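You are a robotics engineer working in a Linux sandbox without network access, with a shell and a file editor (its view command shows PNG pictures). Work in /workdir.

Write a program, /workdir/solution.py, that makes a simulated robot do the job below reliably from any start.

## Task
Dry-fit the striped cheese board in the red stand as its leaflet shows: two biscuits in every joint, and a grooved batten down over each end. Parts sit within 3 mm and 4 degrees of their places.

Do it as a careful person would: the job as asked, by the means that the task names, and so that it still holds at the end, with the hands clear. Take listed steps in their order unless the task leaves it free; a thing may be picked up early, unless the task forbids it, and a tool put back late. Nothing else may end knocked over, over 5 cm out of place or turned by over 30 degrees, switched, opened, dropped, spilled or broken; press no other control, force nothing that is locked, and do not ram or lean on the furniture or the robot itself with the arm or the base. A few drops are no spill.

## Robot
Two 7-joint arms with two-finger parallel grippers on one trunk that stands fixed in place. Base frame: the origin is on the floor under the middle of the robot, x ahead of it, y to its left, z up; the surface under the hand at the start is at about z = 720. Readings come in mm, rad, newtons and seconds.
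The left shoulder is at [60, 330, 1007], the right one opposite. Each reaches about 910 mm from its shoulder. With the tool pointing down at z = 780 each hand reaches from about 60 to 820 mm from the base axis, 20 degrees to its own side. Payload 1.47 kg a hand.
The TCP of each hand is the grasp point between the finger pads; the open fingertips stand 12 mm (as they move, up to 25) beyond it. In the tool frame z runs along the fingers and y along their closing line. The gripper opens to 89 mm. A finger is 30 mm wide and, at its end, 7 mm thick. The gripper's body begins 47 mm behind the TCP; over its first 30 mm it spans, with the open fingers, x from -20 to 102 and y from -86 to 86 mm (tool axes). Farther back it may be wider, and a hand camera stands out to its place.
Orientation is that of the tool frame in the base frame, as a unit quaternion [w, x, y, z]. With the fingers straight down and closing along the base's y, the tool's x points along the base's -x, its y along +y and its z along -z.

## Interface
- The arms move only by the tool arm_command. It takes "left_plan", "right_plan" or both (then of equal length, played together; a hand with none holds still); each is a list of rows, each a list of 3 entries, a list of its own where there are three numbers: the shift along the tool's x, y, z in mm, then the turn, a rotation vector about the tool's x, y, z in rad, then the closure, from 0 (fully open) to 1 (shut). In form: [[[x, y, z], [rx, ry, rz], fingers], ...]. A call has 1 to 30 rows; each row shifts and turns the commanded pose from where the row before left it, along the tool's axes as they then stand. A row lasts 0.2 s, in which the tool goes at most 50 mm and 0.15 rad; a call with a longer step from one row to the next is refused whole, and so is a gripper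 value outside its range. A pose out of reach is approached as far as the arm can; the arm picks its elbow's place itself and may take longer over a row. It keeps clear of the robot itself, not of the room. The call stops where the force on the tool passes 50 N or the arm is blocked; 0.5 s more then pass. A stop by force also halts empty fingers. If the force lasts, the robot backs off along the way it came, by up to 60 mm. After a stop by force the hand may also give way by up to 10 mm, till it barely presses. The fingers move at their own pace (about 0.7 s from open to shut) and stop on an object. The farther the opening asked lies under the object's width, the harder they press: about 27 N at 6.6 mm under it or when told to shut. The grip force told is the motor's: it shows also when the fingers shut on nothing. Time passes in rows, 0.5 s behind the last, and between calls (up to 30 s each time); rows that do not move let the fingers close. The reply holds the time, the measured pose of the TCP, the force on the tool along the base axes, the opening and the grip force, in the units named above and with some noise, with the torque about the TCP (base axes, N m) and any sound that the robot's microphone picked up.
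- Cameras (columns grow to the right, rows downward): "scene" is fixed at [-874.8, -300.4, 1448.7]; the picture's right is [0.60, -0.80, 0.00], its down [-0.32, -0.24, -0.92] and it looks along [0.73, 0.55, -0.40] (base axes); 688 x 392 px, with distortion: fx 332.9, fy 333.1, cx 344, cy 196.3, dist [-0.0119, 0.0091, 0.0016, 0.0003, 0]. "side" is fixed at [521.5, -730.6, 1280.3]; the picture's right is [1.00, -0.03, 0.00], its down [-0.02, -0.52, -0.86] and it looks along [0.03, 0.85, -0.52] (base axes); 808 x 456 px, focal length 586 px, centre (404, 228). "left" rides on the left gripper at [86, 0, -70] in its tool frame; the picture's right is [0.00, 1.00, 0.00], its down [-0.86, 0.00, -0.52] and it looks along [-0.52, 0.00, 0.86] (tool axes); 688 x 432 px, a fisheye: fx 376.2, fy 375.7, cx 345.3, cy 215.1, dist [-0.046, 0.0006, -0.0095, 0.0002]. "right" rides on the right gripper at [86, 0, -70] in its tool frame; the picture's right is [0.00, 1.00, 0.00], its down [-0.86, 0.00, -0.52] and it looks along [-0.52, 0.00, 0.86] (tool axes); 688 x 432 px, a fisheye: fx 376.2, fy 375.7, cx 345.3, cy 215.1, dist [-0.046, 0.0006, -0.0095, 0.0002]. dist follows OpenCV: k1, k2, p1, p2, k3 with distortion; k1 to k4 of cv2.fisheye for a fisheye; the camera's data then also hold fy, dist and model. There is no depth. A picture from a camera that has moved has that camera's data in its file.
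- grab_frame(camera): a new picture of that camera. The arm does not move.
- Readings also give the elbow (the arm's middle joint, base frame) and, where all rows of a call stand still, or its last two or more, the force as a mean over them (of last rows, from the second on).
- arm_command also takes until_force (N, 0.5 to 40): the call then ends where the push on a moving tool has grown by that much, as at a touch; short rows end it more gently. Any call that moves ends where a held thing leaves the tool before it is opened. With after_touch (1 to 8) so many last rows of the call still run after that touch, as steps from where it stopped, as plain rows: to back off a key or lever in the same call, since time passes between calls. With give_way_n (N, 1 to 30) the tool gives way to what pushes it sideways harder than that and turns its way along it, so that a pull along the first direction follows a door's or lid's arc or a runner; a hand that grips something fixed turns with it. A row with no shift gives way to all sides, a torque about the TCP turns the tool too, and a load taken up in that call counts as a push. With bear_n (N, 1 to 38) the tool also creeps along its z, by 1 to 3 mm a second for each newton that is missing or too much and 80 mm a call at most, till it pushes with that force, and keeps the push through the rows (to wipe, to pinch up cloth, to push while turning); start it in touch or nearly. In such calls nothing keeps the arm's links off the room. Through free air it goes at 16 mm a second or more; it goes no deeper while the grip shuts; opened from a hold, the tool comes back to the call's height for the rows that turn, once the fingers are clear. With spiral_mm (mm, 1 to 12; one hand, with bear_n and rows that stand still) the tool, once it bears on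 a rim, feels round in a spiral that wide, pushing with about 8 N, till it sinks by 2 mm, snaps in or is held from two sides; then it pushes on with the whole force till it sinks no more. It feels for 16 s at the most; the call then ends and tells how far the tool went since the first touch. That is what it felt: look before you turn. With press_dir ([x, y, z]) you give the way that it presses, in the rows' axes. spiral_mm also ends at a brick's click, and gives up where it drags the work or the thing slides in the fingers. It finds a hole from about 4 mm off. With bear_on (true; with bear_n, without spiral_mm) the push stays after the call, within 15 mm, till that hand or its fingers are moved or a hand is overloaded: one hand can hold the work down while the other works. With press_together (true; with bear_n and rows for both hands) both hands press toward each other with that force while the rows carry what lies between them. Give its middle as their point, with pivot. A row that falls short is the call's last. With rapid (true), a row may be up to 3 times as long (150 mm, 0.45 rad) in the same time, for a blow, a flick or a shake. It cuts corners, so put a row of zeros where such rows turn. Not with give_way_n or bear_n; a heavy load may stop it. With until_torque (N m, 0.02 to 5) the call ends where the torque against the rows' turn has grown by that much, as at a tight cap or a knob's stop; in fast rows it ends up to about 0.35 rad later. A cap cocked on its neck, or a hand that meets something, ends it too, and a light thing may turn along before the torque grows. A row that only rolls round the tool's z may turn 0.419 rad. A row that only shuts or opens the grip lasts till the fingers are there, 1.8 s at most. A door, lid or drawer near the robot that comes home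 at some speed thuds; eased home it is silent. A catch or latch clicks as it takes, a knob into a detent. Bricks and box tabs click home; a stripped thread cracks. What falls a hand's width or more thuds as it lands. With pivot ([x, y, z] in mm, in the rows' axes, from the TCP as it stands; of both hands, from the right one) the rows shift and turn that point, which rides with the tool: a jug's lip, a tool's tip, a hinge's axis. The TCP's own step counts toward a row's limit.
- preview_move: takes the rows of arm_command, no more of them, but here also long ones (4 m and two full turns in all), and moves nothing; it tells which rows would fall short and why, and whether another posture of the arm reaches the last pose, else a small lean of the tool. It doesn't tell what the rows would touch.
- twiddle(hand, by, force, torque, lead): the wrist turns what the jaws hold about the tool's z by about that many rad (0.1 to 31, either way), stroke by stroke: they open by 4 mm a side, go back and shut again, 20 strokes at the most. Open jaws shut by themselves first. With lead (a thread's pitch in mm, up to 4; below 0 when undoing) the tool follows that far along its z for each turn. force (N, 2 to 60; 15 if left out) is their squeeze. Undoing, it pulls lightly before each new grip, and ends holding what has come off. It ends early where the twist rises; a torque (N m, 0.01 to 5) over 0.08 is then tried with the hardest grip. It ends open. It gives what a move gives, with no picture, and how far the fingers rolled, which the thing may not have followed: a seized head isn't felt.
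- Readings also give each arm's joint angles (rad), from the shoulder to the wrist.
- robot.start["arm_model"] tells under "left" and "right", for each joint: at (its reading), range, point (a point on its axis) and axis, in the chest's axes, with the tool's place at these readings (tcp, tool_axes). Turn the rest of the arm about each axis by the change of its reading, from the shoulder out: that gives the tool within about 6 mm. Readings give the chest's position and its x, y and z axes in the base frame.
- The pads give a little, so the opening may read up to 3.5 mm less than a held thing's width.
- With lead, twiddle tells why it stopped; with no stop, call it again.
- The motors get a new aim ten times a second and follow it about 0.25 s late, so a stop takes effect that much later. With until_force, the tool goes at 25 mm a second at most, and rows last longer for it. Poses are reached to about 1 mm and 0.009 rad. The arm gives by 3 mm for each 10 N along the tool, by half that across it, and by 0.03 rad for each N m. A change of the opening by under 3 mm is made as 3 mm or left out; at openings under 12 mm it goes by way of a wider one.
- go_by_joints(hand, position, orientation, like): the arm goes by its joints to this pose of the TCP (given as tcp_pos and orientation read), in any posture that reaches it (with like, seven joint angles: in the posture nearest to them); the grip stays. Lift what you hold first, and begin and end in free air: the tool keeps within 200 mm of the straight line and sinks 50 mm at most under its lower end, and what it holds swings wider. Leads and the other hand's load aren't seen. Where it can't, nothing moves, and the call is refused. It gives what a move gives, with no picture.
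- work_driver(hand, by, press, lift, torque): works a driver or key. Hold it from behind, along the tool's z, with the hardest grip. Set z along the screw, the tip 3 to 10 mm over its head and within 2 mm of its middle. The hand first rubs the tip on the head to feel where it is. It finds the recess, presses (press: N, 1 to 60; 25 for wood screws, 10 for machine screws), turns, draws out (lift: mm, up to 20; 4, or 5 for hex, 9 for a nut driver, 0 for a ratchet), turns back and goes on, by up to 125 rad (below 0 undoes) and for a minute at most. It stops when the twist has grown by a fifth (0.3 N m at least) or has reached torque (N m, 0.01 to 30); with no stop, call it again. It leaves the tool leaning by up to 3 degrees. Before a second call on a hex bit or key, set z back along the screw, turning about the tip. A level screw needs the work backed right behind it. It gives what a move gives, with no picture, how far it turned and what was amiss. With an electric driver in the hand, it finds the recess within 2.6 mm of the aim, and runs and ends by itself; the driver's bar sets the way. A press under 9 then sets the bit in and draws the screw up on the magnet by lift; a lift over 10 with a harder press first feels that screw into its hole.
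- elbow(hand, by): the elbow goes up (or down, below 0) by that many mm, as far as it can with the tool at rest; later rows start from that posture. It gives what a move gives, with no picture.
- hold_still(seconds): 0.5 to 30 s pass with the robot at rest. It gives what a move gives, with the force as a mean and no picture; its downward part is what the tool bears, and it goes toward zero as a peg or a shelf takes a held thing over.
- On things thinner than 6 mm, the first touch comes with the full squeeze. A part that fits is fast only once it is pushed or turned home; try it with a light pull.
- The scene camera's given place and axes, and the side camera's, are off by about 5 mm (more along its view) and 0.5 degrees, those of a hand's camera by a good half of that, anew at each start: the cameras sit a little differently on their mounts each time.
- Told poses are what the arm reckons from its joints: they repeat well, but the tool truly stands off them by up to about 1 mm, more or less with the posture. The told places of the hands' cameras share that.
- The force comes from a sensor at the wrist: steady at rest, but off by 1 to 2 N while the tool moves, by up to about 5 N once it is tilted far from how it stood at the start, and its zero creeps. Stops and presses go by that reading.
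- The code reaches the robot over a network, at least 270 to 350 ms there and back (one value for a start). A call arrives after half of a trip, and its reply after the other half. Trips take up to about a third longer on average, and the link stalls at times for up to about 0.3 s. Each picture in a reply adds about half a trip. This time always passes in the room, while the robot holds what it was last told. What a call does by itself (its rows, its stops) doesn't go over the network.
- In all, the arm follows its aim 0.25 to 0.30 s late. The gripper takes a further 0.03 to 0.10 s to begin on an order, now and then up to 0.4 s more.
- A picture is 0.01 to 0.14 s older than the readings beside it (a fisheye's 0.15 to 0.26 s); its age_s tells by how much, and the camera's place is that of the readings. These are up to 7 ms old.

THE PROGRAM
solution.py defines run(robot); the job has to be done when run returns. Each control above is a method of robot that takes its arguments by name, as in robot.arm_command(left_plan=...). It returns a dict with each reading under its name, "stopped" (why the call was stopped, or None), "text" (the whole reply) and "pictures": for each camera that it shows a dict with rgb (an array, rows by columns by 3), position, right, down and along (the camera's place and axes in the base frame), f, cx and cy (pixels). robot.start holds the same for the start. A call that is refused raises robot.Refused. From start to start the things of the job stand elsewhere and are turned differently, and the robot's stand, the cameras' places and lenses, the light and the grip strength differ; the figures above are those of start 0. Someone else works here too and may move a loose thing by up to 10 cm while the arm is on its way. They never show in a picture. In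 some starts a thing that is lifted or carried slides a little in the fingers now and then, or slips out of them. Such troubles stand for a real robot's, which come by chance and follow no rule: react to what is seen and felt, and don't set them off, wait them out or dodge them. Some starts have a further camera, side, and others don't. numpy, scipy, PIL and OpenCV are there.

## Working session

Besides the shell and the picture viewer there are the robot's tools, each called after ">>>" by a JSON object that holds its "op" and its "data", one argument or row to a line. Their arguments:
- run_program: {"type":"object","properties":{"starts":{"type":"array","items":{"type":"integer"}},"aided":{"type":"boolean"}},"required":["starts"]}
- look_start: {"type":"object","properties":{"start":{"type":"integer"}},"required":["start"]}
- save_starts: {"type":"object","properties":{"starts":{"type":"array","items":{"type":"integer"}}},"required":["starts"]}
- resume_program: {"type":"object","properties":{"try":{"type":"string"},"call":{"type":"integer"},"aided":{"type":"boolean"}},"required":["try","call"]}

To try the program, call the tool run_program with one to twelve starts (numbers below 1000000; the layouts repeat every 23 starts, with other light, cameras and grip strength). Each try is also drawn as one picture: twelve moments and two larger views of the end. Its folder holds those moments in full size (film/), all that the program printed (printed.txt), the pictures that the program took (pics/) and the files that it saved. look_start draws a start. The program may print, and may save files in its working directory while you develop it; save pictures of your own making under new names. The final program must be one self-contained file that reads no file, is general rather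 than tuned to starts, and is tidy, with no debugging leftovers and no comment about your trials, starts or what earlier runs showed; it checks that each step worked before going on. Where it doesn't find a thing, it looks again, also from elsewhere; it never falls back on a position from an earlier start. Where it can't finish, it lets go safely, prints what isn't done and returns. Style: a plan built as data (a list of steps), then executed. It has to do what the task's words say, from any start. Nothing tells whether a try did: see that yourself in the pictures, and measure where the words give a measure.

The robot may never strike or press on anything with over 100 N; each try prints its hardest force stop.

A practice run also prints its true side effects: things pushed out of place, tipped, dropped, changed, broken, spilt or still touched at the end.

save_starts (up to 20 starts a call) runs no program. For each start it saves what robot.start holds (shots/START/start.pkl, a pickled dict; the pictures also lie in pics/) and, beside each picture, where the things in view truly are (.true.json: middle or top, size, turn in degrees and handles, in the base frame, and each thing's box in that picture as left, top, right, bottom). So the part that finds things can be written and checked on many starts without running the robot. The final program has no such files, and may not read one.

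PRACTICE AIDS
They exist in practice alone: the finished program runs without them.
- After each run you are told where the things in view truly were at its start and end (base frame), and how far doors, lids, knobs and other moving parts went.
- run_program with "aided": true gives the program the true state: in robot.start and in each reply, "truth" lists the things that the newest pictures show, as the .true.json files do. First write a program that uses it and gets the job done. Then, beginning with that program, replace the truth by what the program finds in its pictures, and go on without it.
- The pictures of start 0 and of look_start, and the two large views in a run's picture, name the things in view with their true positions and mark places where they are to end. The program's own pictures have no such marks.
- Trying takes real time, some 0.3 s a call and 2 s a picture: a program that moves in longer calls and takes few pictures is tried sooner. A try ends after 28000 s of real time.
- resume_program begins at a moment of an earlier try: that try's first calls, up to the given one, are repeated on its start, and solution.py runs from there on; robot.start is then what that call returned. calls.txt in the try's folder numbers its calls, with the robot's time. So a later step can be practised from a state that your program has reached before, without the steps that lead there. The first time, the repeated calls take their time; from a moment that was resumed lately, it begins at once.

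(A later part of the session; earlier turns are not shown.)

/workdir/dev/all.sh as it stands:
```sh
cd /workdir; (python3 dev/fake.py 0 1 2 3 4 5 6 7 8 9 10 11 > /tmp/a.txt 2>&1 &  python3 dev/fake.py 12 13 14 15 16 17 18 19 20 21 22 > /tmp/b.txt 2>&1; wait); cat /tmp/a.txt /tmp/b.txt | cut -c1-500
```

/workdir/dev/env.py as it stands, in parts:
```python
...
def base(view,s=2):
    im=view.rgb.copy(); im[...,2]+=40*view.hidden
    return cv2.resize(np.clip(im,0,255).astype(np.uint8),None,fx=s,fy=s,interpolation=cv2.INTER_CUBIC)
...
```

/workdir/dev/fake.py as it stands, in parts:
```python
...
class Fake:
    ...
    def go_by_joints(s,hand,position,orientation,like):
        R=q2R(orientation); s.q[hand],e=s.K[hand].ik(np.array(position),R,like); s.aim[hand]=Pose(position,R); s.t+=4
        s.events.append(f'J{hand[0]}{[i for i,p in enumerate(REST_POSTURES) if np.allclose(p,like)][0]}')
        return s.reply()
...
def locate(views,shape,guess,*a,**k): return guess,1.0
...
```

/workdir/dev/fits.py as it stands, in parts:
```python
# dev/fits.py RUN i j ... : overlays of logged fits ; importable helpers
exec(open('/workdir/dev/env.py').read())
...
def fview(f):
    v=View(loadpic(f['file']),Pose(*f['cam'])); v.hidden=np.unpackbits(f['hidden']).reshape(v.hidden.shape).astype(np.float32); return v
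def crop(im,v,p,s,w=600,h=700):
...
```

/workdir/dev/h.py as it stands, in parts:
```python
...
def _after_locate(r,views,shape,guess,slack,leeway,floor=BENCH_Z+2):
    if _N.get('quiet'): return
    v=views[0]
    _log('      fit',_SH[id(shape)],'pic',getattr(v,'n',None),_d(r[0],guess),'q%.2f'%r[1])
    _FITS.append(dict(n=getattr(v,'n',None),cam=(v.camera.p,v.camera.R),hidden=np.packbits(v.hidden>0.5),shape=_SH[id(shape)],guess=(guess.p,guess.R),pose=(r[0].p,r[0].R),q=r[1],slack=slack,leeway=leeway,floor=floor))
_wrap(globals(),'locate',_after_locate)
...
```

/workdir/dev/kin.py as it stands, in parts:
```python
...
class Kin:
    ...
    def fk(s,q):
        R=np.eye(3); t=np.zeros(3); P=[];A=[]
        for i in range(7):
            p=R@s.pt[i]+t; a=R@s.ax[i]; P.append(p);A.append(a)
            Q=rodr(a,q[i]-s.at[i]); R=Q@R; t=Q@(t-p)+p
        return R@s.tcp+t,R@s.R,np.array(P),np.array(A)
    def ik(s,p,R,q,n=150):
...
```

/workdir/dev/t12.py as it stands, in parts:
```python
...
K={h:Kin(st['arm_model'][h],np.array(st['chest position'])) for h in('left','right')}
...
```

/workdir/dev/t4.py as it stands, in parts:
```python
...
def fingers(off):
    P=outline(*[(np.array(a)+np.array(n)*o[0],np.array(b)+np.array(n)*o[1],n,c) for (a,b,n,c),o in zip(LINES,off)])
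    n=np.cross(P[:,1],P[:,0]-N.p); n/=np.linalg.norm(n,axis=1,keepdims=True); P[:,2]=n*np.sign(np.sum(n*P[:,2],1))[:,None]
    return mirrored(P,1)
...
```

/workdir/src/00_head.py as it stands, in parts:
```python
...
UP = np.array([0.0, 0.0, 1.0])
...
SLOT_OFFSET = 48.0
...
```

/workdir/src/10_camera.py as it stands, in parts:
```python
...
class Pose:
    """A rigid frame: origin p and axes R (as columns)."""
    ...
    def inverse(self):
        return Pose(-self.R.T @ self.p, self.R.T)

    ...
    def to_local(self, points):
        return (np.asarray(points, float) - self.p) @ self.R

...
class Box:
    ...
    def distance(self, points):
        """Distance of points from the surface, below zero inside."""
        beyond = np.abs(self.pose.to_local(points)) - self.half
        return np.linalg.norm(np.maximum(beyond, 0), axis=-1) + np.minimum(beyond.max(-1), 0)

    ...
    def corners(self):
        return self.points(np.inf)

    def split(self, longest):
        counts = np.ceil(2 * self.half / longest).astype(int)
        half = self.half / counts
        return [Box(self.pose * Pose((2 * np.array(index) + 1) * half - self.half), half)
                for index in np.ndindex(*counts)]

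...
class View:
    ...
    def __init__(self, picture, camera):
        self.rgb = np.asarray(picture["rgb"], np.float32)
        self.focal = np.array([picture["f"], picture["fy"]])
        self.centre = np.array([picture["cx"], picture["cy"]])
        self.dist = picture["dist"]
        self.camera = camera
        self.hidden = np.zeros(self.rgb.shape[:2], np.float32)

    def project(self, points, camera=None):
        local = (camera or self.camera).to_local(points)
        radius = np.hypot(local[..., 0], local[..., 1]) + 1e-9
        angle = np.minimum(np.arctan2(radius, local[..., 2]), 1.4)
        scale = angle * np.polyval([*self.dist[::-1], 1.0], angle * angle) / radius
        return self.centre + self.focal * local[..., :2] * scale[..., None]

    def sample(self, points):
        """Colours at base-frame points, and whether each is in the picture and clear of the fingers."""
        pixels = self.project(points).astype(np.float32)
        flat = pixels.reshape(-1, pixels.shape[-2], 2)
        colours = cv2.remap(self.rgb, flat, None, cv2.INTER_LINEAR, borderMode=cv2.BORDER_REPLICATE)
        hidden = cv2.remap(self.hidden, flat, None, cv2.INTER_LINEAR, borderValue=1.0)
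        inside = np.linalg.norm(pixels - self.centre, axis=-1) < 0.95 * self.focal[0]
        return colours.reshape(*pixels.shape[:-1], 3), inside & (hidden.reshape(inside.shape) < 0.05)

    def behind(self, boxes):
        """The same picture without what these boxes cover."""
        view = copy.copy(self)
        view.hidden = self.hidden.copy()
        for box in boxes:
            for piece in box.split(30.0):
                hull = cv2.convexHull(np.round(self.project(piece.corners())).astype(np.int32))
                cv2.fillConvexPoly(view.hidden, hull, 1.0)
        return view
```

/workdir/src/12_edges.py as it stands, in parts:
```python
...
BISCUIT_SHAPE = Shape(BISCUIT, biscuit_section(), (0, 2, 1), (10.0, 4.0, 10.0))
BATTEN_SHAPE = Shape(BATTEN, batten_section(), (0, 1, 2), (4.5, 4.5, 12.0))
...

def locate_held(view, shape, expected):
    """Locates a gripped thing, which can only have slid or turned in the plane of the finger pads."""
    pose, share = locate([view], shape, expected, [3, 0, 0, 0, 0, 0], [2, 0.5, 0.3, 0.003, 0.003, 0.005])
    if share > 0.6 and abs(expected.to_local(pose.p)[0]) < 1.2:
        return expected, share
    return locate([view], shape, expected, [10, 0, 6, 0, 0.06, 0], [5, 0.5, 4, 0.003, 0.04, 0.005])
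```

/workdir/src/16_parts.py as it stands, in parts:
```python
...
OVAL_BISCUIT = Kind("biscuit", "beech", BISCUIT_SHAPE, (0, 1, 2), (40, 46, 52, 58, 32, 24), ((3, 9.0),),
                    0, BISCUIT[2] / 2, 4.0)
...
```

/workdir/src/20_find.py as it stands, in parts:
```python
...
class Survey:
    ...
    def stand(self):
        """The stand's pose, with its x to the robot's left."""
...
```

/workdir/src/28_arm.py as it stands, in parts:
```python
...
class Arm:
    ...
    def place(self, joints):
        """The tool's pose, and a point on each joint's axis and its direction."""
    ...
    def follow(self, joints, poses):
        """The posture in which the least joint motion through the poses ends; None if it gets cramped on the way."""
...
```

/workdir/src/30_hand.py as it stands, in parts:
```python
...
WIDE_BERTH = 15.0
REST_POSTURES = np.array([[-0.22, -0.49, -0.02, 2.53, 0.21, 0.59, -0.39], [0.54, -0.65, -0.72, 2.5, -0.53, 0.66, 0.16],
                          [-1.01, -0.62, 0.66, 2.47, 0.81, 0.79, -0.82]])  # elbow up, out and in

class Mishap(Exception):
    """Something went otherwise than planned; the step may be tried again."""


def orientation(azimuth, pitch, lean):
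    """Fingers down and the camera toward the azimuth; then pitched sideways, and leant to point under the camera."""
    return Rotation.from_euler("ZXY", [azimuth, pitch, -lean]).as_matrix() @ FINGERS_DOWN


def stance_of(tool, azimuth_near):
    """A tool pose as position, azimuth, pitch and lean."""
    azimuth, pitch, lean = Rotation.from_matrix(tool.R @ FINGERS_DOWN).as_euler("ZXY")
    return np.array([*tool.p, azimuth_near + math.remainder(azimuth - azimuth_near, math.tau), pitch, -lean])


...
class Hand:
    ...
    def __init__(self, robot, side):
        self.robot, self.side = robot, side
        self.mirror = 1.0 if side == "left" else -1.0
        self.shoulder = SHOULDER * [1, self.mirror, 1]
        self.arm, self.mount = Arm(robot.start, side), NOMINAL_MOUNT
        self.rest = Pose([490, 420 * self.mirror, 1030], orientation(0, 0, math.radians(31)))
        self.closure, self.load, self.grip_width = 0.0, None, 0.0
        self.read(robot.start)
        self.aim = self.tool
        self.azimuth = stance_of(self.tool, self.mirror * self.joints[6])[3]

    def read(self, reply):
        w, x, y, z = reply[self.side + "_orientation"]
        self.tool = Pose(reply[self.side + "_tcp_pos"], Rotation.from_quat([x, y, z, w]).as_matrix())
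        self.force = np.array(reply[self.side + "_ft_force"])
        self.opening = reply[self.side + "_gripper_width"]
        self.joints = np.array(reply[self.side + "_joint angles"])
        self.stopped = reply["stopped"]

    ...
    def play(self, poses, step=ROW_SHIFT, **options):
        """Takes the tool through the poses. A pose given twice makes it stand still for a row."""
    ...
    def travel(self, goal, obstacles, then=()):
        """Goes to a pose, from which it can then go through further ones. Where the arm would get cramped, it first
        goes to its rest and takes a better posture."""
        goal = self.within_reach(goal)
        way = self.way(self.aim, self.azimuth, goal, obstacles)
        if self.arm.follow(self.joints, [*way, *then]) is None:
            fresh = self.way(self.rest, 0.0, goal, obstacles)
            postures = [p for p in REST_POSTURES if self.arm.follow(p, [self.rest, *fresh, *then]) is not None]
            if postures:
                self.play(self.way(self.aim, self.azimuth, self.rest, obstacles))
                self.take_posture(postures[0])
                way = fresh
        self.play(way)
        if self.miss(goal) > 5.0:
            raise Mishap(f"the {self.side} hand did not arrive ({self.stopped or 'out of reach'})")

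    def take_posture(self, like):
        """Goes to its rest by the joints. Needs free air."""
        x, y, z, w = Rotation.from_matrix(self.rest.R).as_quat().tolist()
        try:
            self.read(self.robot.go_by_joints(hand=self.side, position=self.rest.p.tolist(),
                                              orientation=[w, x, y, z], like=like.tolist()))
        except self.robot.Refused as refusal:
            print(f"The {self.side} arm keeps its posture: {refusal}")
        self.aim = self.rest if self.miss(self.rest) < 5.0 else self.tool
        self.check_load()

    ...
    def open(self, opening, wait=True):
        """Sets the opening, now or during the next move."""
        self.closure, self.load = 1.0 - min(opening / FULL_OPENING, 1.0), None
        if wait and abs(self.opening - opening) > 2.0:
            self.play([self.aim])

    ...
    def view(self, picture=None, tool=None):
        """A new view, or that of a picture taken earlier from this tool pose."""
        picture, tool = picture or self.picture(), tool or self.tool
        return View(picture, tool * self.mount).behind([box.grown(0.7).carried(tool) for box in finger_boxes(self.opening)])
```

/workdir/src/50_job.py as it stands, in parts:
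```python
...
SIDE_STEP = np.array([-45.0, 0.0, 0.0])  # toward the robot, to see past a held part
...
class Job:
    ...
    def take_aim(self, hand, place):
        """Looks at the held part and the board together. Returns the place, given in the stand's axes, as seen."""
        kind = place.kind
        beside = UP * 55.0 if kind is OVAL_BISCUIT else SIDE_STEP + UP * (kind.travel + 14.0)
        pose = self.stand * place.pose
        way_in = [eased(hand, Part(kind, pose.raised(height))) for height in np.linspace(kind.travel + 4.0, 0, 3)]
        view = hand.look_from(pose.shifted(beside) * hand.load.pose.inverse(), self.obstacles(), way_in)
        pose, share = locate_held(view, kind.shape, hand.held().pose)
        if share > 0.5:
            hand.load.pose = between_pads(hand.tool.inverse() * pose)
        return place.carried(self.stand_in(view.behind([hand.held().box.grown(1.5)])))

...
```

View /workdir/pics/a.png

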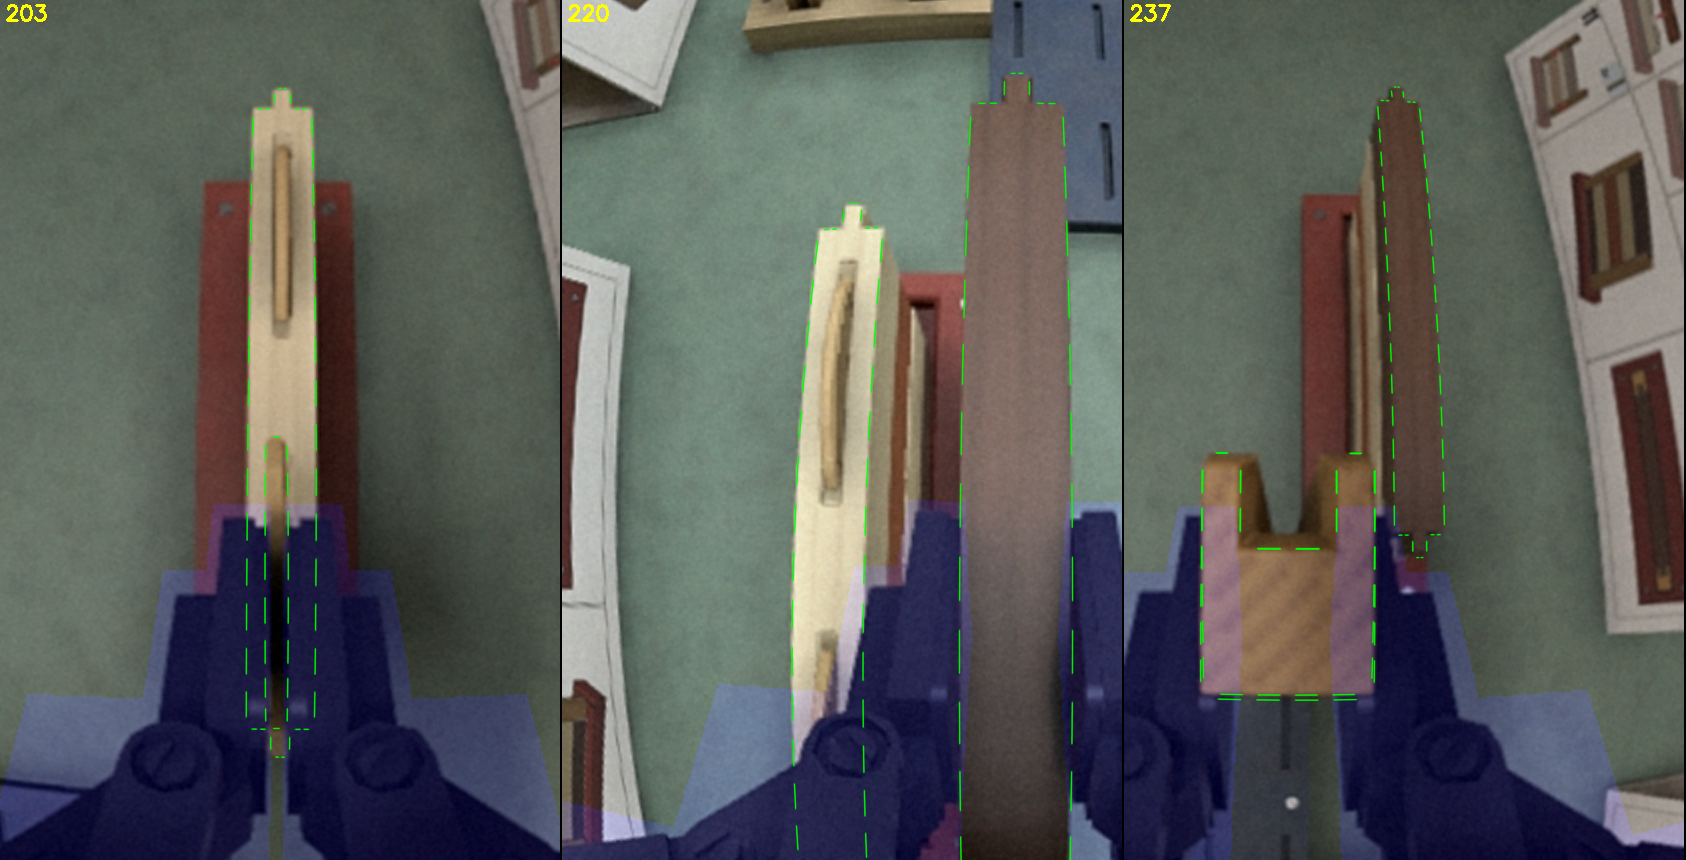

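View /workdir/runs/012_start1/film.png

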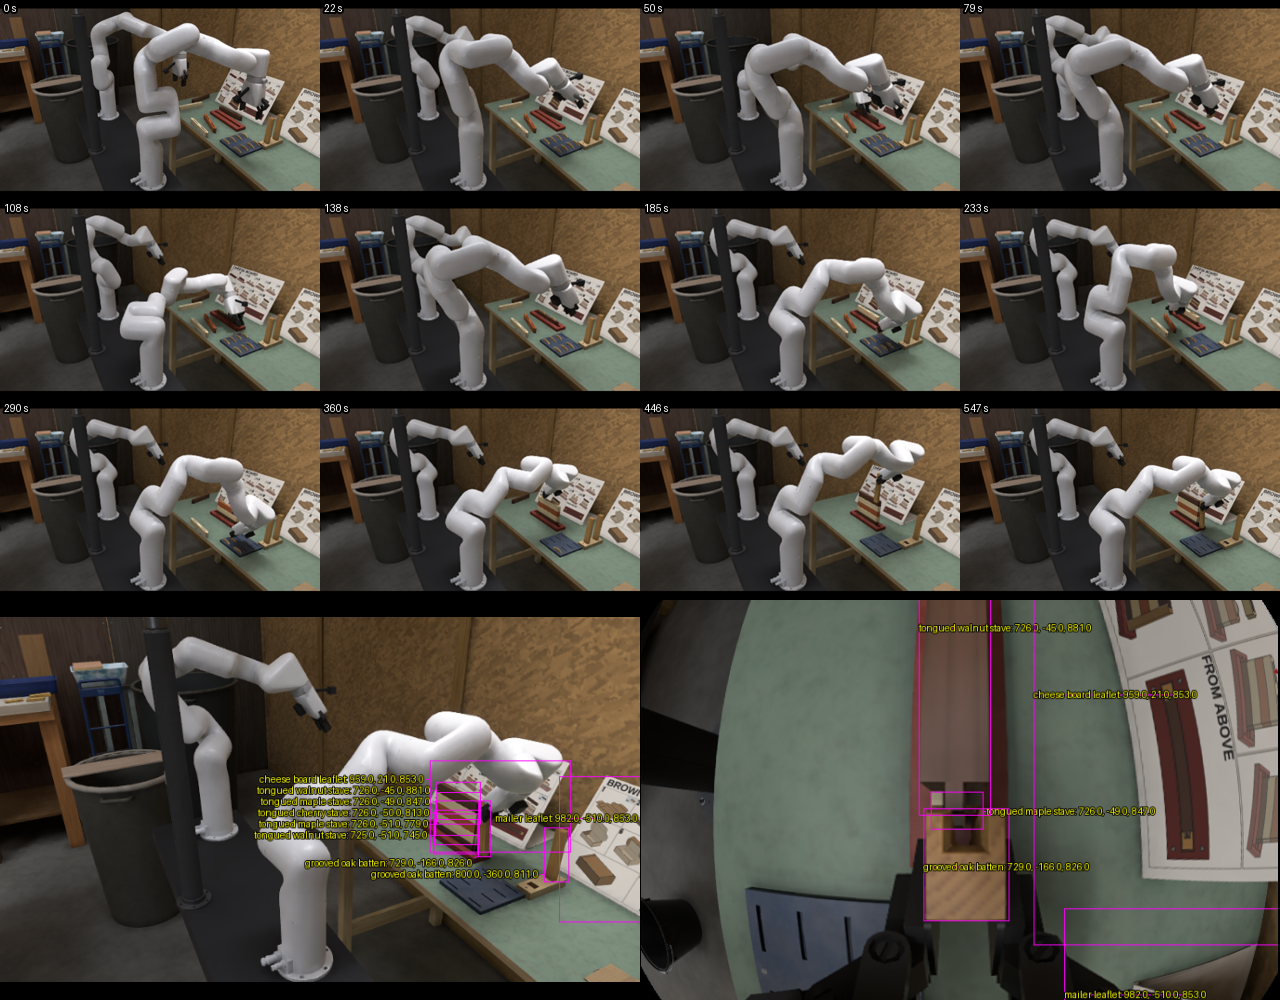

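```bash
cd /workdir; cat dev/t11.py dev/t12.py dev/t13.py dev/kin.py; python3 - <<'E'
import json,glob
for f in glob.glob('/workdir/shots/1/pics/*side.true.json')[:1] or glob.glob('/workdir/shots/1/pics/*.true.json')[:1]:
    d=json.load(open(f))
    for t in d['things']: print({k:v for k,v in t.items() if k!='box'})
    print({k:v for k,v in d.items() if k!='things'})
E
```

```text
# offline plan simulation
exec(open('/workdir/dev/env.py').read())
KINDS={k.name:k for k in(BOTTOM_STAVE,TOP_STAVE,MAPLE_STAVE,CHERRY_STAVE,OVAL_BISCUIT,GROOVED_BATTEN)}
class FR:
    start=pickle.load(open('/workdir/shots/0/start.pkl','rb'))
def desc(h):
    st=stance_of(h.tool(),0); g=h.grip
    return '%s az%d pi%d le%d t%d s%d'%(g.hand.side[0],*np.degrees(st[3:]).round(),h.tilt,max(g.hand.stretch(h.tool()),g.hand.stretch(h.tool(h.lift))))
def mk(s):
    d=pickle.load(open(f'/workdir/dev/lay{s}.pkl','rb')); j=Job(FR)
    j.stand=Pose(*d['stand']); j.rack=Box(Pose(*d['rack']),RACK/2); j.fixtures=[STAND_SHAPE.box(j.stand),j.rack]
    j.loose=[Part(KINDS[n],Pose(p,R),f) for n,p,R,f in d['parts']]
    j.fixtures+=[Box(Pose([*p.pose.p[:2], BENCH_Z]), np.array([42.0, 25.0, HOLDER[2]])) for p in j.loose if p.kind is GROOVED_BATTEN]
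    j.bare=d['bare'].copy()
    for p in j.loose:
        if p.free: j.bare|=p.box.distance(PlanView.grid(p.pose.p[2]))<30
    return j
def sim(s,verbose):
    j=mk(s); out=[]
    def aside(part,step):
        t=time.time(); grips=fitting_grips(j.hands,part.kind)+carrying_grips(j.hands,part)
        T=plan_setting_aside(taking_holds(grips,part),step.part.carried(j.stand),j.spots(part.kind),j.hands,j.obstacles(part),j.obstacles_at(step,part))
        if T is None: print('  CANNOT park',part.kind.name,part.pose.p); return
        print('  park',part.kind.name,part.pose.p[:2].round(),'->',T.put.part.pose.p[:2],round(np.degrees(T.put.part.pose.yaw)),'|',desc(T.take),'|',desc(T.put),'c%.1f %.1fs'%(T.cost,time.time()-t))
        j.loose.remove(part); j.loose.append(T.put.part); return T.put.part
    print('layout',s,j.stand.p[:2].round())
    for part,step in j.stave_steps()[1:]:
        if not plan_fitting(j.hands,part,step.part.carried(j.stand),j.obstacles_at(step,part)): aside(part,step)
    for step in j.steps:
        t=time.time(); k=step.part.kind; place=step.part.carried(j.stand)
        parts=sorted([p for p in j.loose if p.kind is k],key=lambda p:p.pose.p[0]*(1 if k is GROOVED_BATTEN else -1)); T=None
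        for n,part in enumerate(parts):
            T=plan_fitting(j.hands,part,place,j.obstacles(part))
            if T: break
        if not T:
            part=aside(parts[0],step); T=part and plan_fitting(j.hands,part,place,j.obstacles(part))
        if not T: print('  FAIL',step.name); part=part or parts[0]
        elif verbose or T.cost>6 or n: print('  ',step.name[:16],n,part.pose.p[:2].round(),desc(T.take),'|',desc(T.put),'al %d c%.1f %.1fs'%(T.take.grip.tool.to_base([0,0,24.5])[0],T.cost,time.time()-t))
        j.loose.remove(part); j.fitted[step.name]=step.part
if __name__=='__main__':
    for s in sys.argv[2:]: sim(int(s),int(sys.argv[1]))
exec(open('/workdir/dev/env.py').read())
from kin import Kin
st=pickle.load(open('shots/1/start.pkl','rb'))
K={h:Kin(st['arm_model'][h],np.array(st['chest position'])) for h in('left','right')}
def T(p,az,pi,le): return np.array([*p,*np.radians([az,pi,le])])
def follow(k,q,a,b,W=np.ones(7),null=0,qn=None):
    q=np.array(q,float)
    for s in np.linspace(a,b,60):
        p,R=s[:3],orientation(*s[3:])
        for i in range(6 if s is not b else 30):
            x,Q,P,A=k.fk(q); e=np.r_[p-x,300*Rotation.from_matrix(R@Q.T).as_rotvec()]
            J=np.r_[np.cross(A,x-P).T,300*A.T]*W
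            q=q+W*(J.T@np.linalg.solve(J@J.T+25*np.eye(6),e))
    return q
if __name__=='__main__':
  x,R,P,A=K['left'].fk(np.zeros(7)); print(x,R,P,A,sep='\n')
  RL=T([490,420,1030],0,0,31); RR=T([490,-420,1030],0,0,31)
  for h,q,a,b,obs in [('left',[-.2,-.5,0,2.5,.2,.6,-.4],RL,T([580,170,1020],0,0,42),[-.5,-.2,.8,2.4,-.3,.2,.6]),
   ('left',[-.2,-.5,0,2.5,.2,.6,-.4],RL,T([769.6,48.6,845],-84,15,38),[.2,.9,.2,1.2,.7,.6,-1.8]),
   ('right',[-.4,-.5,.2,2.5,.4,.6,-.5],RR,T([682,-287,802],-90,0,40),[-2.3,-1.2,2.2,1.3,.2,1.1,1.7]),
   ('right',[-.5,-.5,.2,2.5,.4,.6,-.5],RR,T([580,-120,1020],0,0,42),[-.9,-.3,1.3,2.3,0,.3,.5]),
   ('left',[-.3,-.5,0,2.5,.3,.6,-.4],RL,T([569,213,847],-3,0,38),[-2.1,-.3,2.3,2.5,-.2,-.3,.5]),
   ('right',[-2.3,-1.1,2.2,1.4,.2,1.1,1.7],T([682,-321,800],-90,0,40),T([728,-14,847],90,0,40),[-2.4,-1.3,1.9,1,1.8,1.6,-1.8])]:
    print(h,follow(K[h],q,a,b),obs)
__name__='x'
exec(open('/workdir/dev/t12.py').read())
A=Arm(st,'left'); rest=Pose([490,420,1030],orientation(0,0,math.radians(31)))
k=K['left']
for seed in ([-1.7, 0.6, 1.4, 2.5, 0.9, 0.7, -0.9],[-2.2,0.6,1.9,2.5,.5,.7,-.5],[-1.2,0.9,1.,2.5,1,.7,-1],[1.4, 0.7, -1.5, 2.5, -0.9, 0.7, 0.5],[2,.6,-2.2,2.5,-.5,.6,0],[-0.2, -0.5, 0.0, 2.5, 0.2, 0.6, -0.4],[.7,-.6,-.8,2.5,-.5,.6,0],[-1,-.6,.7,2.5,.8,.8,-.8]):
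    q,e=k.ik(rest.p,rest.R,seed); print(q,e,k.fk(q)[2][3])
import numpy as np, pickle
from scipy.spatial.transform import Rotation as Rot
def rodr(a,t):
    K=np.array([[0,-a[2],a[1]],[a[2],0,-a[0]],[-a[1],a[0],0]])
    return np.eye(3)+np.sin(t)*K+(1-np.cos(t))*K@K
class Kin:
    def __init__(s,m,chest):
        s.at=np.array(m['at']); s.lim=np.array(m['range']); s.pt=np.array(m['point'])+chest
        s.ax=np.array(m['axis']); s.ax/=np.linalg.norm(s.ax,axis=1)[:,None]
        s.tcp=np.array(m['tcp'])+chest; s.R=np.array(m['tool_axes']).T
    def fk(s,q):
        R=np.eye(3); t=np.zeros(3); P=[];A=[]
        for i in range(7):
            p=R@s.pt[i]+t; a=R@s.ax[i]; P.append(p);A.append(a)
            Q=rodr(a,q[i]-s.at[i]); R=Q@R; t=Q@(t-p)+p
        return R@s.tcp+t,R@s.R,np.array(P),np.array(A)
    def ik(s,p,R,q,n=150):
        q=np.array(q,float)
        for i in range(n):
            x,Q,P,A=s.fk(q)
            e=np.r_[p-x,300*Rot.from_matrix(R@Q.T).as_rotvec()]
            if np.linalg.norm(e)<0.05: break
            J=np.r_[np.cross(A,x-P).T,300*A.T]
            d=J.T@np.linalg.solve(J@J.T+100*np.eye(6),e)
            d*=min(1,0.3/np.abs(d).max())
            q=np.clip(q+d,s.lim[:,0]+.05,s.lim[:,1]-.05)
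        return q,np.linalg.norm(e)
def tool(close_yaw,lean,pitch=0):
    # y axis at close_yaw (deg, horizontal); lean: z tips toward the camera side(+x)
    c=np.radians(close_yaw); y=np.array([np.cos(c),np.sin(c),0]); z=np.array([0,0,-1.]); x=np.cross(y,z)
    R=np.array([x,y,z]).T
    return R@Rot.from_rotvec([np.radians(pitch),0,0]).as_matrix()@Rot.from_rotvec([0,np.radians(lean),0]).as_matrix()
if __name__=='__main__':
    st=pickle.load(open('shots/1/start.pkl','rb'))
    K={h:Kin(st['arm_model'][h],np.array(st['chest position'])) for h in('left','right')}
    for h in K:
        x,R,P,A=K[h].fk(np.zeros(7)); print(h,x.round(1),R.round(2),P.round(1),A.round(2),sep='\n')
    print(tool(0,30).round(2),tool(180,30).round(2))
    # right arm: camera toward +y, z tips to +y  -> close_yaw 0 ; left: 180
    for h,cy in(('right',0),('left',180)):
        for lean in(0,10,20,30,40,50):
            for z in(750,820,900,960):
                row=[]
                for y in range(-400,500,50):
                    # max x
                    best=0;q=K[h].at
                    for x in range(600,860,10):
                        q,e=K[h].ik(np.array([x,y,z]),tool(cy,lean),q,60)
                        if e>0.5:
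                            break
                        best=x
                    row.append(best)
                print(h,lean,z,row)
{'name': 'tongued walnut stave', 'centre': [799.0, 2.0, 737.0], 'size': [196.0, 18.0, 34.0], 'yaw': 96.0, 'tilt': 0, 'foot_top_z': [720.0, 754.0]}
{'name': 'tongued maple stave', 'centre': [618.0, 210.0, 737.0], 'size': [196.0, 18.0, 34.0], 'yaw': 177.0, 'tilt': 0, 'foot_top_z': [720.0, 754.0]}
{'name': 'tongued cherry stave', 'centre': [594.0, -41.0, 737.0], 'size': [196.0, 18.0, 34.0], 'yaw': -108.0, 'tilt': 0, 'foot_top_z': [720.0, 754.0]}
{'name': 'tongued maple stave', 'centre': [505.0, -53.0, 737.0], 'size': [196.0, 18.0, 34.0], 'yaw': -95.0, 'tilt': 0, 'foot_top_z': [720.0, 754.0]}
{'name': 'tongued walnut stave', 'centre': [764.0, 288.0, 737.0], 'size': [196.0, 18.0, 34.0], 'yaw': 12.0, 'tilt': 180, 'foot_top_z': [720.0, 754.0]}
{'name': 'oval beech biscuit', 'centre': [549.0, -246.0, 737.0], 'size': [56.0, 4.0, 23.0], 'yaw': -90.0, 'tilt': 0, 'foot_top_z': [726.0, 749.0]}
{'name': 'oval beech biscuit', 'centre': [593.0, -246.0, 737.0], 'size': [56.0, 4.0, 23.0], 'yaw': -90.0, 'tilt': 0, 'foot_top_z': [726.0, 749.0]}
{'name': 'oval beech biscuit', 'centre': [637.0, -246.0, 737.0], 'size': [56.0, 4.0, 23.0], 'yaw': -90.0, 'tilt': 0, 'foot_top_z': [726.0, 749.0]}
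{'name': 'oval beech biscuit', 'centre': [681.0, -246.0, 737.0], 'size': [56.0, 4.0, 23.0], 'yaw': -90.0, 'tilt': 0, 'foot_top_z': [726.0, 749.0]}
{'name': 'oval beech biscuit', 'centre': [549.0, -334.0, 737.0], 'size': [56.0, 4.0, 23.0], 'yaw': -90.0, 'tilt': 0, 'foot_top_z': [726.0, 749.0]}
{'name': 'oval beech biscuit', 'centre': [593.0, -334.0, 737.0], 'size': [56.0, 4.0, 23.0], 'yaw': -90.0, 'tilt': 0, 'foot_top_z': [726.0, 749.0]}
{'name': 'oval beech biscuit', 'centre': [637.0, -334.0, 737.0], 'size': [56.0, 4.0, 23.0], 'yaw': -90.0, 'tilt': 0, 'foot_top_z': [726.0, 749.0]}
{'name': 'oval beech biscuit', 'centre': [681.0, -334.0, 737.0], 'size': [56.0, 4.0, 23.0], 'yaw': -90.0, 'tilt': 0, 'foot_top_z': [726.0, 749.0]}
{'name': 'grooved oak batten', 'centre': [730.0, -360.0, 811.0], 'size': [26.0, 18.0, 170.0], 'yaw': -90.0, 'tilt': 0, 'foot_top_z': [726.0, 896.0]}
{'name': 'grooved oak batten', 'centre': [800.0, -360.0, 811.0], 'size': [26.0, 18.0, 170.0], 'yaw': -90.0, 'tilt': 0, 'foot_top_z': [726.0, 896.0]}
{'name': 'brown mailer left inner wall', 'centre': [625.0, -654.0, 721.0], 'handles': [[625.0, -638.0, 721.0]], 'moves': 'turns', 'axis': [1.0, 0.0, 0.0], 'pivot': [625.0, -677.0, 721.0], 'now': 0.0, 'shut_open': [90.0, 0.0]}
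{'time_s': 0.0}
```

```bash
cd /workdir; grep -E "STEP stave|check|aim|fit stand|fit stave|lower" runs/012_start1/log.txt | grep -A9 "STEP stave" | cut -c1-150 | head -70
```

```text
  11   25.1 STEP stave 1, the slotted walnut stave
  14   37.9       fit stave pic 14 d[-1.2  0.3  0.2] r[ 0. -0. -1.] q0.94
  20   48.1       fit stave pic 20 d[-0.  -0.  -0.1] r[-0. -1. -5.] q0.67
  20   48.1       fit stand pic 20 d[-1.2 -0.   0. ] r[ 1. -0. -2.] q1.00
  20   48.1    aim d[-1.2 -0.   0. ] r[ 0. -0. -2.]
  23   55.2    lower -> 0.5
  27   59.8       fit stand pic 27 d[-1.3 -0.1 -0.1] r[-1. -0. -2.] q1.00
  27   59.8       fit stave pic 27 d[-0.3 -0.3 -0. ] r[ 0.  0. -2.] q1.00
  27   59.8    check (array([-0.3, -0.3, -0. ]), 1.0)
  38   84.2       fit stave pic 38 d[-1.2 -2.7 -0.2] r[-0.  0. 26.] q0.67
--
  64  133.7 STEP stave 2, the maple stave
  67  141.8       fit stave pic 67 d[0.6 0.7 0.5] r[-0. -0.  0.] q0.92
  74  156.8       fit stave pic 74 d[-0.2  0.  -0. ] r[ 0. -1. -3.] q0.67
  74  156.8       fit stave pic 74 d[-1.7 -0.7  0.2] r[-0. -0. -0.] q0.95
  74  156.8    aim d[-1.7 -0.7  0. ] r[-0. -0. -0.]
  78  165.9    lower -> 0.2
  82  170.2       fit stand pic 82 d[-0.9 -0.2  0.7] r[ 0. -0. -5.] q1.00
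  82  170.2       fit stave pic 82 d[-1.3 -0.8 -0.2] r[-0.  0. -1.] q1.00
  82  170.2    check (array([-1.3, -0.8, -0.2]), 1.0)
  91  188.2       fit stave pic 91 d[-1.  -3.1 -0.2] r[-0.  0. 20.] q1.00
--
 115  230.5 STEP stave 3, the cherry stave
 117  233.4       fit stave pic 117 d[-0.3 -0.3 -0.2] r[-0. -0. -1.] q1.00
 123  242.7       fit stave pic 123 d[-0.1 -0.  -0. ] r[ 0.  1. -1.] q0.67
 123  242.7       fit stave pic 123 d[-0.5 -0.7  0.4] r[-0.  0. -3.] q0.71
 123  242.7    aim d[-0.5 -0.8 -0. ] r[-0.  0. -3.]
 127  252.2    lower -> 0.1
 131  256.4       fit stand pic 131 d[-0.5 -0.  -0.4] r[-0. -0. -3.] q1.00
 131  256.4       fit stave pic 131 d[ 0.5 -0.9  0.2] r[-0.  0. -1.] q0.83
 131  256.4    check (array([ 0.5, -0.9,  0.2]), 0.8333333333333334)
 139  271.6       fit stave pic 139 d[-0.8 -1.1 -0.4] r[ 0.  0. -4.] q1.00
--
 163  310.2 STEP stave 4, the maple stave
 165  313.4       fit stave pic 165 d[-0.1 -0.4 -0.2] r[-0. -1.  6.] q0.92
 171  323.5       fit stave pic 171 d[-0.  -0.1  0. ] r[-0.  1.  0.] q1.00
 171  323.5       fit stave pic 171 d[-1.  -1.3  0.1] r[-0.  0. -4.] q1.00
 171  323.5    aim d[-1.  -1.3  0. ] r[-0.  0. -4.]
 175  332.8    lower -> -0.1
 179  337.2       fit stand pic 179 d[0.1 0.  0.4] r[ 0.  0. -5.] q1.00
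 179  337.2       fit stave pic 179 d[ 0.  -1.7 -0.6] r[-0.  0. -3.] q1.00
 179  337.2    check (array([ 0. , -1.7, -0.6]), 1.0)
 187  351.0       fit stave pic 187 d[ 0.3 -1.5 -0.1] r[ 0.  0. -6.] q0.75
--
 210  389.0 STEP stave 5, the plain walnut stave
 213  396.6       fit stave pic 213 d[ 0.2 -1.2 -0.8] r[-0. -1.  1.] q0.97
 220  411.6       fit stave pic 220 d[-0.4 -0.1  0.1] r[ 0.  0. -0.] q0.83
 220  411.6       fit stave pic 220 d[-0.5 -1.3  0.3] r[-0. -0. -5.] q0.83
 220  411.6    aim d[ 0.5  1.3 -0. ] r[ 0.  0. -5.]
 224  420.5    lower -> -0.2
 228  425.1       fit stand pic 228 d[-2.1 -0.3  1.2] r[ 0.  1. -3.] q0.96
 228  425.1       fit stave pic 228 d[ 1.7 -1.6 -0.6] r[-0. -0. -1.] q1.00
 228  425.1    check (array([ 1.7, -1.6, -0.6]), 1.0)
 237  445.8       fit stave pic 237 d[-2.2 -1.8  1.1] r[ 0. -0. -3.] q0.91
```

```bash
cd /workdir; cat > dev/t13.py <<'E'
__name__='x'
exec(open('/workdir/dev/t12.py').read())
k=K['left']
for q in ([0,0,0,2.3,0,.7,0],[0,0,0,2.4,0,.5,0],[0,0,0,2.2,0,.6,0],[0,0,0,2.2,0,.8,0],[0,0,0,2.3,0,.5,0],[0,0,0,2.4,0,.7,0]):
    x,R,P,A=k.fk(np.array(q,float)); print(q,x,np.degrees(stance_of(Pose(x,R),0)[3:]))
print(k.lim)
for p,le in(([580,420,1010],15),([560,420,1000],10),([600,420,1030],20)):
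  rest=Pose(p,orientation(0,0,math.radians(le)))
  for seed in ([0.1,0,0.1,2.3,0,.7,0],[-2.5,.5,2.5,2.3,0,.6,0],[1,0,-1,2.3,0,.6,0]):
    q,e=k.ik(rest.p,rest.R,seed); print(p,q,round(e,2),k.fk(q)[2][3])
E
python3 dev/t13.py; for s in 0 1 2 4 6 7 8 9; do python3 -c "
import pickle;d=pickle.load(open('/workdir/shots/$s/start.pkl','rb'));print($s,d['left_joint angles'],d['right_joint angles'],d['left_tcp_pos'],d['right_tcp_pos'])"; done
```

```text
[0, 0, 0, 2.3, 0, 0.7, 0] [529.73 330.08 896.01] [ 0.   -0.    8.11]
[0, 0, 0, 2.4, 0, 0.5, 0] [533.95 330.08 878.36] [ 0.   -0.   13.84]
[0, 0, 0, 2.2, 0, 0.6, 0] [589.42 330.08 954.03] [ 0.   -0.   19.57]
[0, 0, 0, 2.2, 0, 0.8, 0] [545.22 330.08 927.51] [ 0.   -0.    8.11]
[0, 0, 0, 2.3, 0, 0.5, 0] [573.94 330.08 922.52] [ 0.   -0.   19.57]
[0, 0, 0, 2.4, 0, 0.7, 0] [487.32 330.08 856.39] [ 0.   -0.    2.38]
[[-3.05  3.05]
 [-2.02  2.06]
 [-3.05  3.05]
 [-0.05  3.16]
 [-3.05  3.05]
 [-1.66  3.11]
 [-3.05  3.05]]
[580, 420, 1010] [-0.09 -0.02 -0.09  2.02  0.06  0.89 -0.22] 0.05 [ 106.7   339.42 1300.87]
[580, 420, 1010] [-2.47  0.03  2.29  2.02  0.04  0.89 -0.2 ] 0.0 [ 105.83  344.28 1300.79]
[580, 420, 1010] [ 1.   -0.04 -1.18  2.02  0.01  0.88 -0.18] 0.01 [ 104.78  350.1  1300.62]
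[560, 420, 1000] [-0.1  -0.02 -0.09  2.02  0.04  0.97 -0.21] 0.04 [ 106.12  339.45 1300.96]
[560, 420, 1000] [-2.48  0.03  2.3   2.02  0.01  0.97 -0.19] 0.0 [ 105.15  344.75 1300.87]
[560, 420, 1000] [ 0.97 -0.05 -1.15  2.02 -0.01  0.97 -0.17] 0.0 [ 104.13  350.4  1300.7 ]
[600, 420, 1030] [-0.09 -0.02 -0.1   1.99  0.08  0.82 -0.23] 0.0 [ 106.72  339.3  1300.87]
[600, 420, 1030] [-2.45  0.03  2.28  1.99  0.06  0.82 -0.21] 0.0 [ 105.78  344.31 1300.8 ]
[600, 420, 1030] [ 1.04 -0.05 -1.21  1.99  0.02  0.82 -0.19] 0.02 [ 104.53  351.3  1300.57]
0 [1.272, -0.45, -0.874, 2.108, -0.349, 1.347, -2.613] [1.777, -0.803, -1.213, 1.993, -0.74, 1.517, -2.389] [451.4, 242.4, 1034.2] [492.4, -264.8, 1015.5]
1 [0.503, -0.072, 0.023, 2.058, 0.002, 1.154, -2.616] [-1.758, -0.349, 1.477, 1.958, 0.372, 1.237, 2.728] [450.9, 102.7, 988.7] [529.3, -389.3, 994.3]
2 [0.679, -0.298, -0.25, 2.04, -0.073, 1.391, -2.69] [1.443, -0.272, -1.211, 2.066, -0.274, 1.187, -2.793] [425.2, 181.9, 1070.1] [504.3, -272.3, 988.2]
4 [0.66, -0.379, -0.286, 2.25, -0.112, 1.258, -2.717] [-1.012, 0.649, 1.611, 1.855, -0.665, 1.368, -2.379] [411.8, 211.8, 1019.5] [536.4, -192.8, 985.6]
6 [0.548, -0.11, -0.051, 2.1, -0.005, 1.15, -2.641] [1.974, -0.637, -1.538, 1.82, -0.648, 1.389, -2.56] [447.5, 120.5, 988.1] [556.6, -275.3, 995.5]
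7 [0.7, -0.222, -0.236, 2.058, -0.052, 1.3, -2.656] [1.489, -0.412, -0.881, 2.019, -0.319, 1.401, -2.436] [436.3, 153.8, 1040.0] [433.1, -161.8, 1057.6]
8 [0.689, -0.278, -0.251, 2.072, -0.072, 1.339, -2.679] [-1.22, 0.44, 1.67, 1.936, -0.459, 1.281, -2.543] [428.6, 174.3, 1052.5] [520.1, -213.7, 996.9]
9 [0.23, 0.031, 0.14, 1.983, -0.005, 1.127, -2.772] [1.398, -0.548, -0.838, 2.166, -0.405, 1.381, -2.421] [508.1, 157.7, 974.7] [417.6, -199.7, 1033.3]
```

```bash
cd /workdir; cp -r src dev/src_v2; python3 - <<'E'
import re
def sub(f,a,b,n=1):
    s=open(f).read(); assert s.count(a)>=1,(f,a); open(f,'w').write(s.replace(a,b) if n==0 else s.replace(a,b,n))
f='src/10_camera.py'
sub(f,'''        self.hidden = np.zeros(self.rgb.shape[:2], np.float32)
''','''        self.clear = np.full(self.rgb.shape[:2], np.inf, np.float32)  # how far each line of sight is free
''')
sub(f,'''        hidden = cv2.remap(self.hidden, flat, None, cv2.INTER_LINEAR, borderValue=1.0)
        inside = np.linalg.norm(pixels - self.centre, axis=-1) < 0.95 * self.focal[0]
        return colours.reshape(*pixels.shape[:-1], 3), inside & (hidden.reshape(inside.shape) < 0.05)
''','''        clear = cv2.remap(self.clear, flat, None, cv2.INTER_NEAREST, borderValue=0.0).reshape(pixels.shape[:-1])
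        inside = np.linalg.norm(pixels - self.centre, axis=-1) < 0.95 * self.focal[0]
        return colours.reshape(*clear.shape, 3), inside & (np.linalg.norm(points - self.camera.p, axis=-1) < clear)
''')
sub(f,'''        view.hidden = self.hidden.copy()
        for box in boxes:
            for piece in box.split(30.0):
                hull = cv2.convexHull(np.round(self.project(piece.corners())).astype(np.int32))
                cv2.fillConvexPoly(view.hidden, hull, 1.0)
        return view
''','''        for piece in itertools.chain(*[box.split(30.0) for box in boxes]):
            outline = cv2.convexHull(np.round(self.project(piece.corners())).astype(np.int32))
            cover = cv2.fillConvexPoly(np.full_like(self.clear, np.inf), outline, float(piece.distance(self.camera.p)))
            view.clear = np.minimum(view.clear, cover)
        return view
''')
sub(f,'whether each is in the picture and clear of the fingers.','whether each is in the picture and not covered.')
f='src/12_edges.py'
s=open(f).read(); i=s.index('def locate_held'); s=s[:i]+'''def locate_held(view, shape, expected):
    """Locates a gripped thing, which can only have slid or turned in the plane of the finger pads. The camera sees
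    just the tip of a biscuit and the upper end of a batten."""
    if shape is BISCUIT_SHAPE:
        return locate([view], shape, expected, [8, 0, 0, 0, 0, 0], [4, 0.5, 0.3, 0.003, 0.003, 0.005])
    if shape is BATTEN_SHAPE:
        return locate([view], shape, expected, [8, 0, 10, 0, 0, 0], [4, 0.5, 4, 0.002, 0.002, 0.01], expected.p[2] + 78.0)
    pose, share = locate([view], shape, expected, [3, 0, 0, 0, 0, 0], [2, 0.5, 0.3, 0.003, 0.003, 0.005])
    if share > 0.6 and abs(expected.to_local(pose.p)[0]) < 1.2:
        return expected, share
    return locate([view], shape, expected, [10, 0, 6, 0, 0.06, 0], [5, 0.5, 4, 0.003, 0.04, 0.005])


'''
open(f,'w').write(s)
f='src/30_hand.py'
s=open(f).read(); i=s.index('REST_POSTURES ='); j=s.index('\n\n\nclass Mishap')
s=s[:i]+'''REST_POSTURE = np.array([-0.1, 0.0, -0.1, 2.02, 0.0, 0.89, -0.2])
UNWIND = np.array([1.0, 0, -1.0, 0, 0, 0, 0])  # at rest the upper arm stands upright, and these joints cancel'''+s[j:]
open(f,'w').write(s)
sub(f,'''self.rest = Pose([490, 420 * self.mirror, 1030], orientation(0, 0, math.radians(31)))''','''self.rest = self.arm.place(REST_POSTURE)[0]''')
sub(f,'''            postures = [p for p in REST_POSTURES if self.arm.follow(p, [self.rest, *fresh, *then]) is not None]
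            if postures:
                self.play(self.way(self.aim, self.azimuth, self.rest, obstacles))
                self.take_posture(postures[0])
                way = fresh
''','''            postures = (REST_POSTURE + UNWIND * angle for angle in (0.0, 1.0, -1.0))
            posture = next((p for p in postures if self.arm.follow(p, [*fresh, *then]) is not None), None)
            if posture is not None:
                self.play(self.way(self.aim, self.azimuth, self.rest, obstacles))
                self.take_posture(REST_POSTURE + UNWIND * (self.joints @ UNWIND) / 2)
                self.take_posture(posture)
                way = fresh
''')
sub(f,'''        x, y, z, w = Rotation.from_matrix(self.rest.R).as_quat().tolist()
        try:
            self.read(self.robot.go_by_joints(hand=self.side, position=self.rest.p.tolist(),
                                              orientation=[w, x, y, z], like=like.tolist()))
        except self.robot.Refused as refusal:
            print(f"The {self.side} arm keeps its posture: {refusal}")
''','''        x, y, z, w = Rotation.from_matrix(self.rest.R).as_quat().tolist()
        if np.abs(like - self.joints).max() > 0.15:
            self.read(self.robot.go_by_joints(hand=self.side, position=self.rest.p.tolist(),
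                                              orientation=[w, x, y, z], like=like.tolist()))
''')
f='src/50_job.py'
sub(f,'''        beside = UP * 55.0 if kind is OVAL_BISCUIT else SIDE_STEP + UP * (kind.travel + 14.0)
        pose = self.stand * place.pose
''','''        pose, beside = self.stand * place.pose, SIDE_STEP + UP * (kind.travel + 14.0)
        if kind is OVAL_BISCUIT:
            ahead = -(pose * hand.load.pose.inverse()).R[:, 2] @ self.stand.R[:, 0]
            beside = UP * 55.0 + self.stand.R[:, 0] * (math.copysign(SLOT_OFFSET, ahead) - place.pose.p[0])
''')
sub(f,"        if share > 0.5:\n            hand.load.pose","        if share > 0.4:\n            hand.load.pose")
sub('dev/h.py',"hidden=np.packbits(v.hidden>0.5)","clear=cv2.imencode('.png',np.minimum(v.clear/2,255).astype(np.uint8))[1]")
sub('dev/fits.py',"v.hidden=np.unpackbits(f['hidden']).reshape(v.hidden.shape).astype(np.float32); return v","""
    if 'clear' in f: c=cv2.imdecode(f['clear'],0).astype(np.float32); v.clear=np.where(c==255,np.inf,2*c).astype(np.float32)
    else: v.clear=np.where(np.unpackbits(f['hidden']).reshape(v.clear.shape),80,np.inf).astype(np.float32)
    return v""")
sub('dev/env.py',"40*view.hidden","40*np.isfinite(view.clear)")
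sub('dev/fake.py',"""s.events.append(f'J{hand[0]}{[i for i,p in enumerate(REST_POSTURES) if np.allclose(p,like)][0]}')""","""s.events.append(f'J{hand[0]}{like[0]:.1f}')""")
E
grep -n hidden src/*.py dev/*.py | grep -v old_find | cut -c1-120; bash dev/all.sh
```

```text
dev/fits.py:13:    else: v.clear=np.where(np.unpackbits(f['hidden']).reshape(v.clear.shape),80,np.inf).astype(np.float32
dev/t1.py:13:            v.hidden[270:,:230]=1; v.hidden[270:,460:]=1
dev/t4.py:12:    v=View.__new__(View); v.__dict__=dict(V[0].__dict__); v.rgb=np.mean([w.rgb for w in V],0); v.camera=N; 
dev/t4.py:32:            v.hidden[270:,:230]=1; v.hidden[270:,460:]=1
dev/t8.py:12:    v=V(6,n,'right',4); g=v.tool*G; v2=copy.copy(v); v2.hidden=v.hidden*0; p,q=locate_held(v2,BISCUIT_SHAPE
dev/t8.py:18:    v=V(6,n,'left',18); g=v.tool*G; v2=copy.copy(v); v2.hidden=v.hidden*0; p,q=locate_held(v2,STAVE_SHAPE,g
0 t 471 cpu 7 Jr-0.1 Jl-1.8 Jl-0.1 Pbat[570.   0.]-119
1 t 445 cpu 6 Jr-0.1 Jl-1.8 Jl-0.1 Pbat[570.   0.]-119
2 t 477 cpu 6 Jr1.4 Jr-0.1 Jl0.5 Jl-0.1 Jr-1.8 Jr-0.1 Pbat[570.  40.]59 Jl-0.1
3 t 470 cpu 7 Jr-0.1 Jr-0.1 Jl-0.1 Jr-1.8 Jr-0.1 Pbat[570.  20.]-119
4 t 451 cpu 6 Jr-0.1 Pbat[570.  40.]59 Jl-0.1
5 t 463 cpu 6 Jl-1.8 Jl-0.1 Jr-1.8 Jr-0.1 Pbat[570.  -0.]-119
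6 t 449 cpu 6 Pbat[570.   0.]-119
7 t 468 cpu 6 Jl-1.8 Jl-0.1 Jr-1.8 Jr-0.1 Pbat[570.  40.]59
8 t 476 cpu 6 Jr-1.8 Jr-0.1 Jl-0.1 Jr-1.8 Jr-0.1 Pbat[570. -50.]-119
9 t 449 cpu 6 Jr-1.8 Jr-0.1 Pbat[570.  -0.]-119
10 t 469 cpu 7 Pche[600. -30.]60 Jr-0.1 Jl-1.8 Jl-0.1 Pbat[570.  -0.]-119
11 t 414 cpu 5 Jr-0.1 Pbat[570.  -0.]-119
12 t 475 cpu 7 Jr-1.8 Jr-0.1 Pbat[570.   0.]-119 Jl-1.8 Jl-0.1
13 t 478 cpu 7 Jr-1.8 Jr-0.1 Jl-0.1 Jl-1.2 Jl-0.1 Pbat[570.  -0.]-119
14 t 476 cpu 6 Jl-1.8 Jl-0.1 Jr-1.8 Jr-0.1 Pbat[570.  -0.]-119
15 t 474 cpu 7 Pche[530. 210.]90 Jr1.4 Jr-0.1 Pbat[570.  30.]59 Jl1.4 Jl-0.1
16 t 470 cpu 6 Jl-1.8 Jl-0.1 Jr-1.8 Jr-0.1 Pbat[570.  40.]59
17 t 453 cpu 6 Jr-0.1 Pbat[570.  10.]-119
18 t 472 cpu 6 Jl-1.8 Jl-0.1 Jr-1.8 Jr-0.1 Pbat[570.  -0.]-119
19 t 521 cpu 8 Jl-0.1 Jr-0.1 Jl-0.1 Jl-0.1 Jl-0.1 Pbat[610. -80.]89 Pbat[640.  -0.]29 Jl-0.1
20 t 461 cpu 6 Jr-0.1 Jl0.6 Jl-0.1 Pbat[570.  10.]-119
21 t 472 cpu 7 Pche[610.  30.]60 Jr-1.8 Jr-0.1 Pbat[570.  -0.]-119
22 t 460 cpu 7 Jr-1.8 Jr-0.1 Jl-1.8 Jl-0.1 Pbat[570.   0.]-119
```

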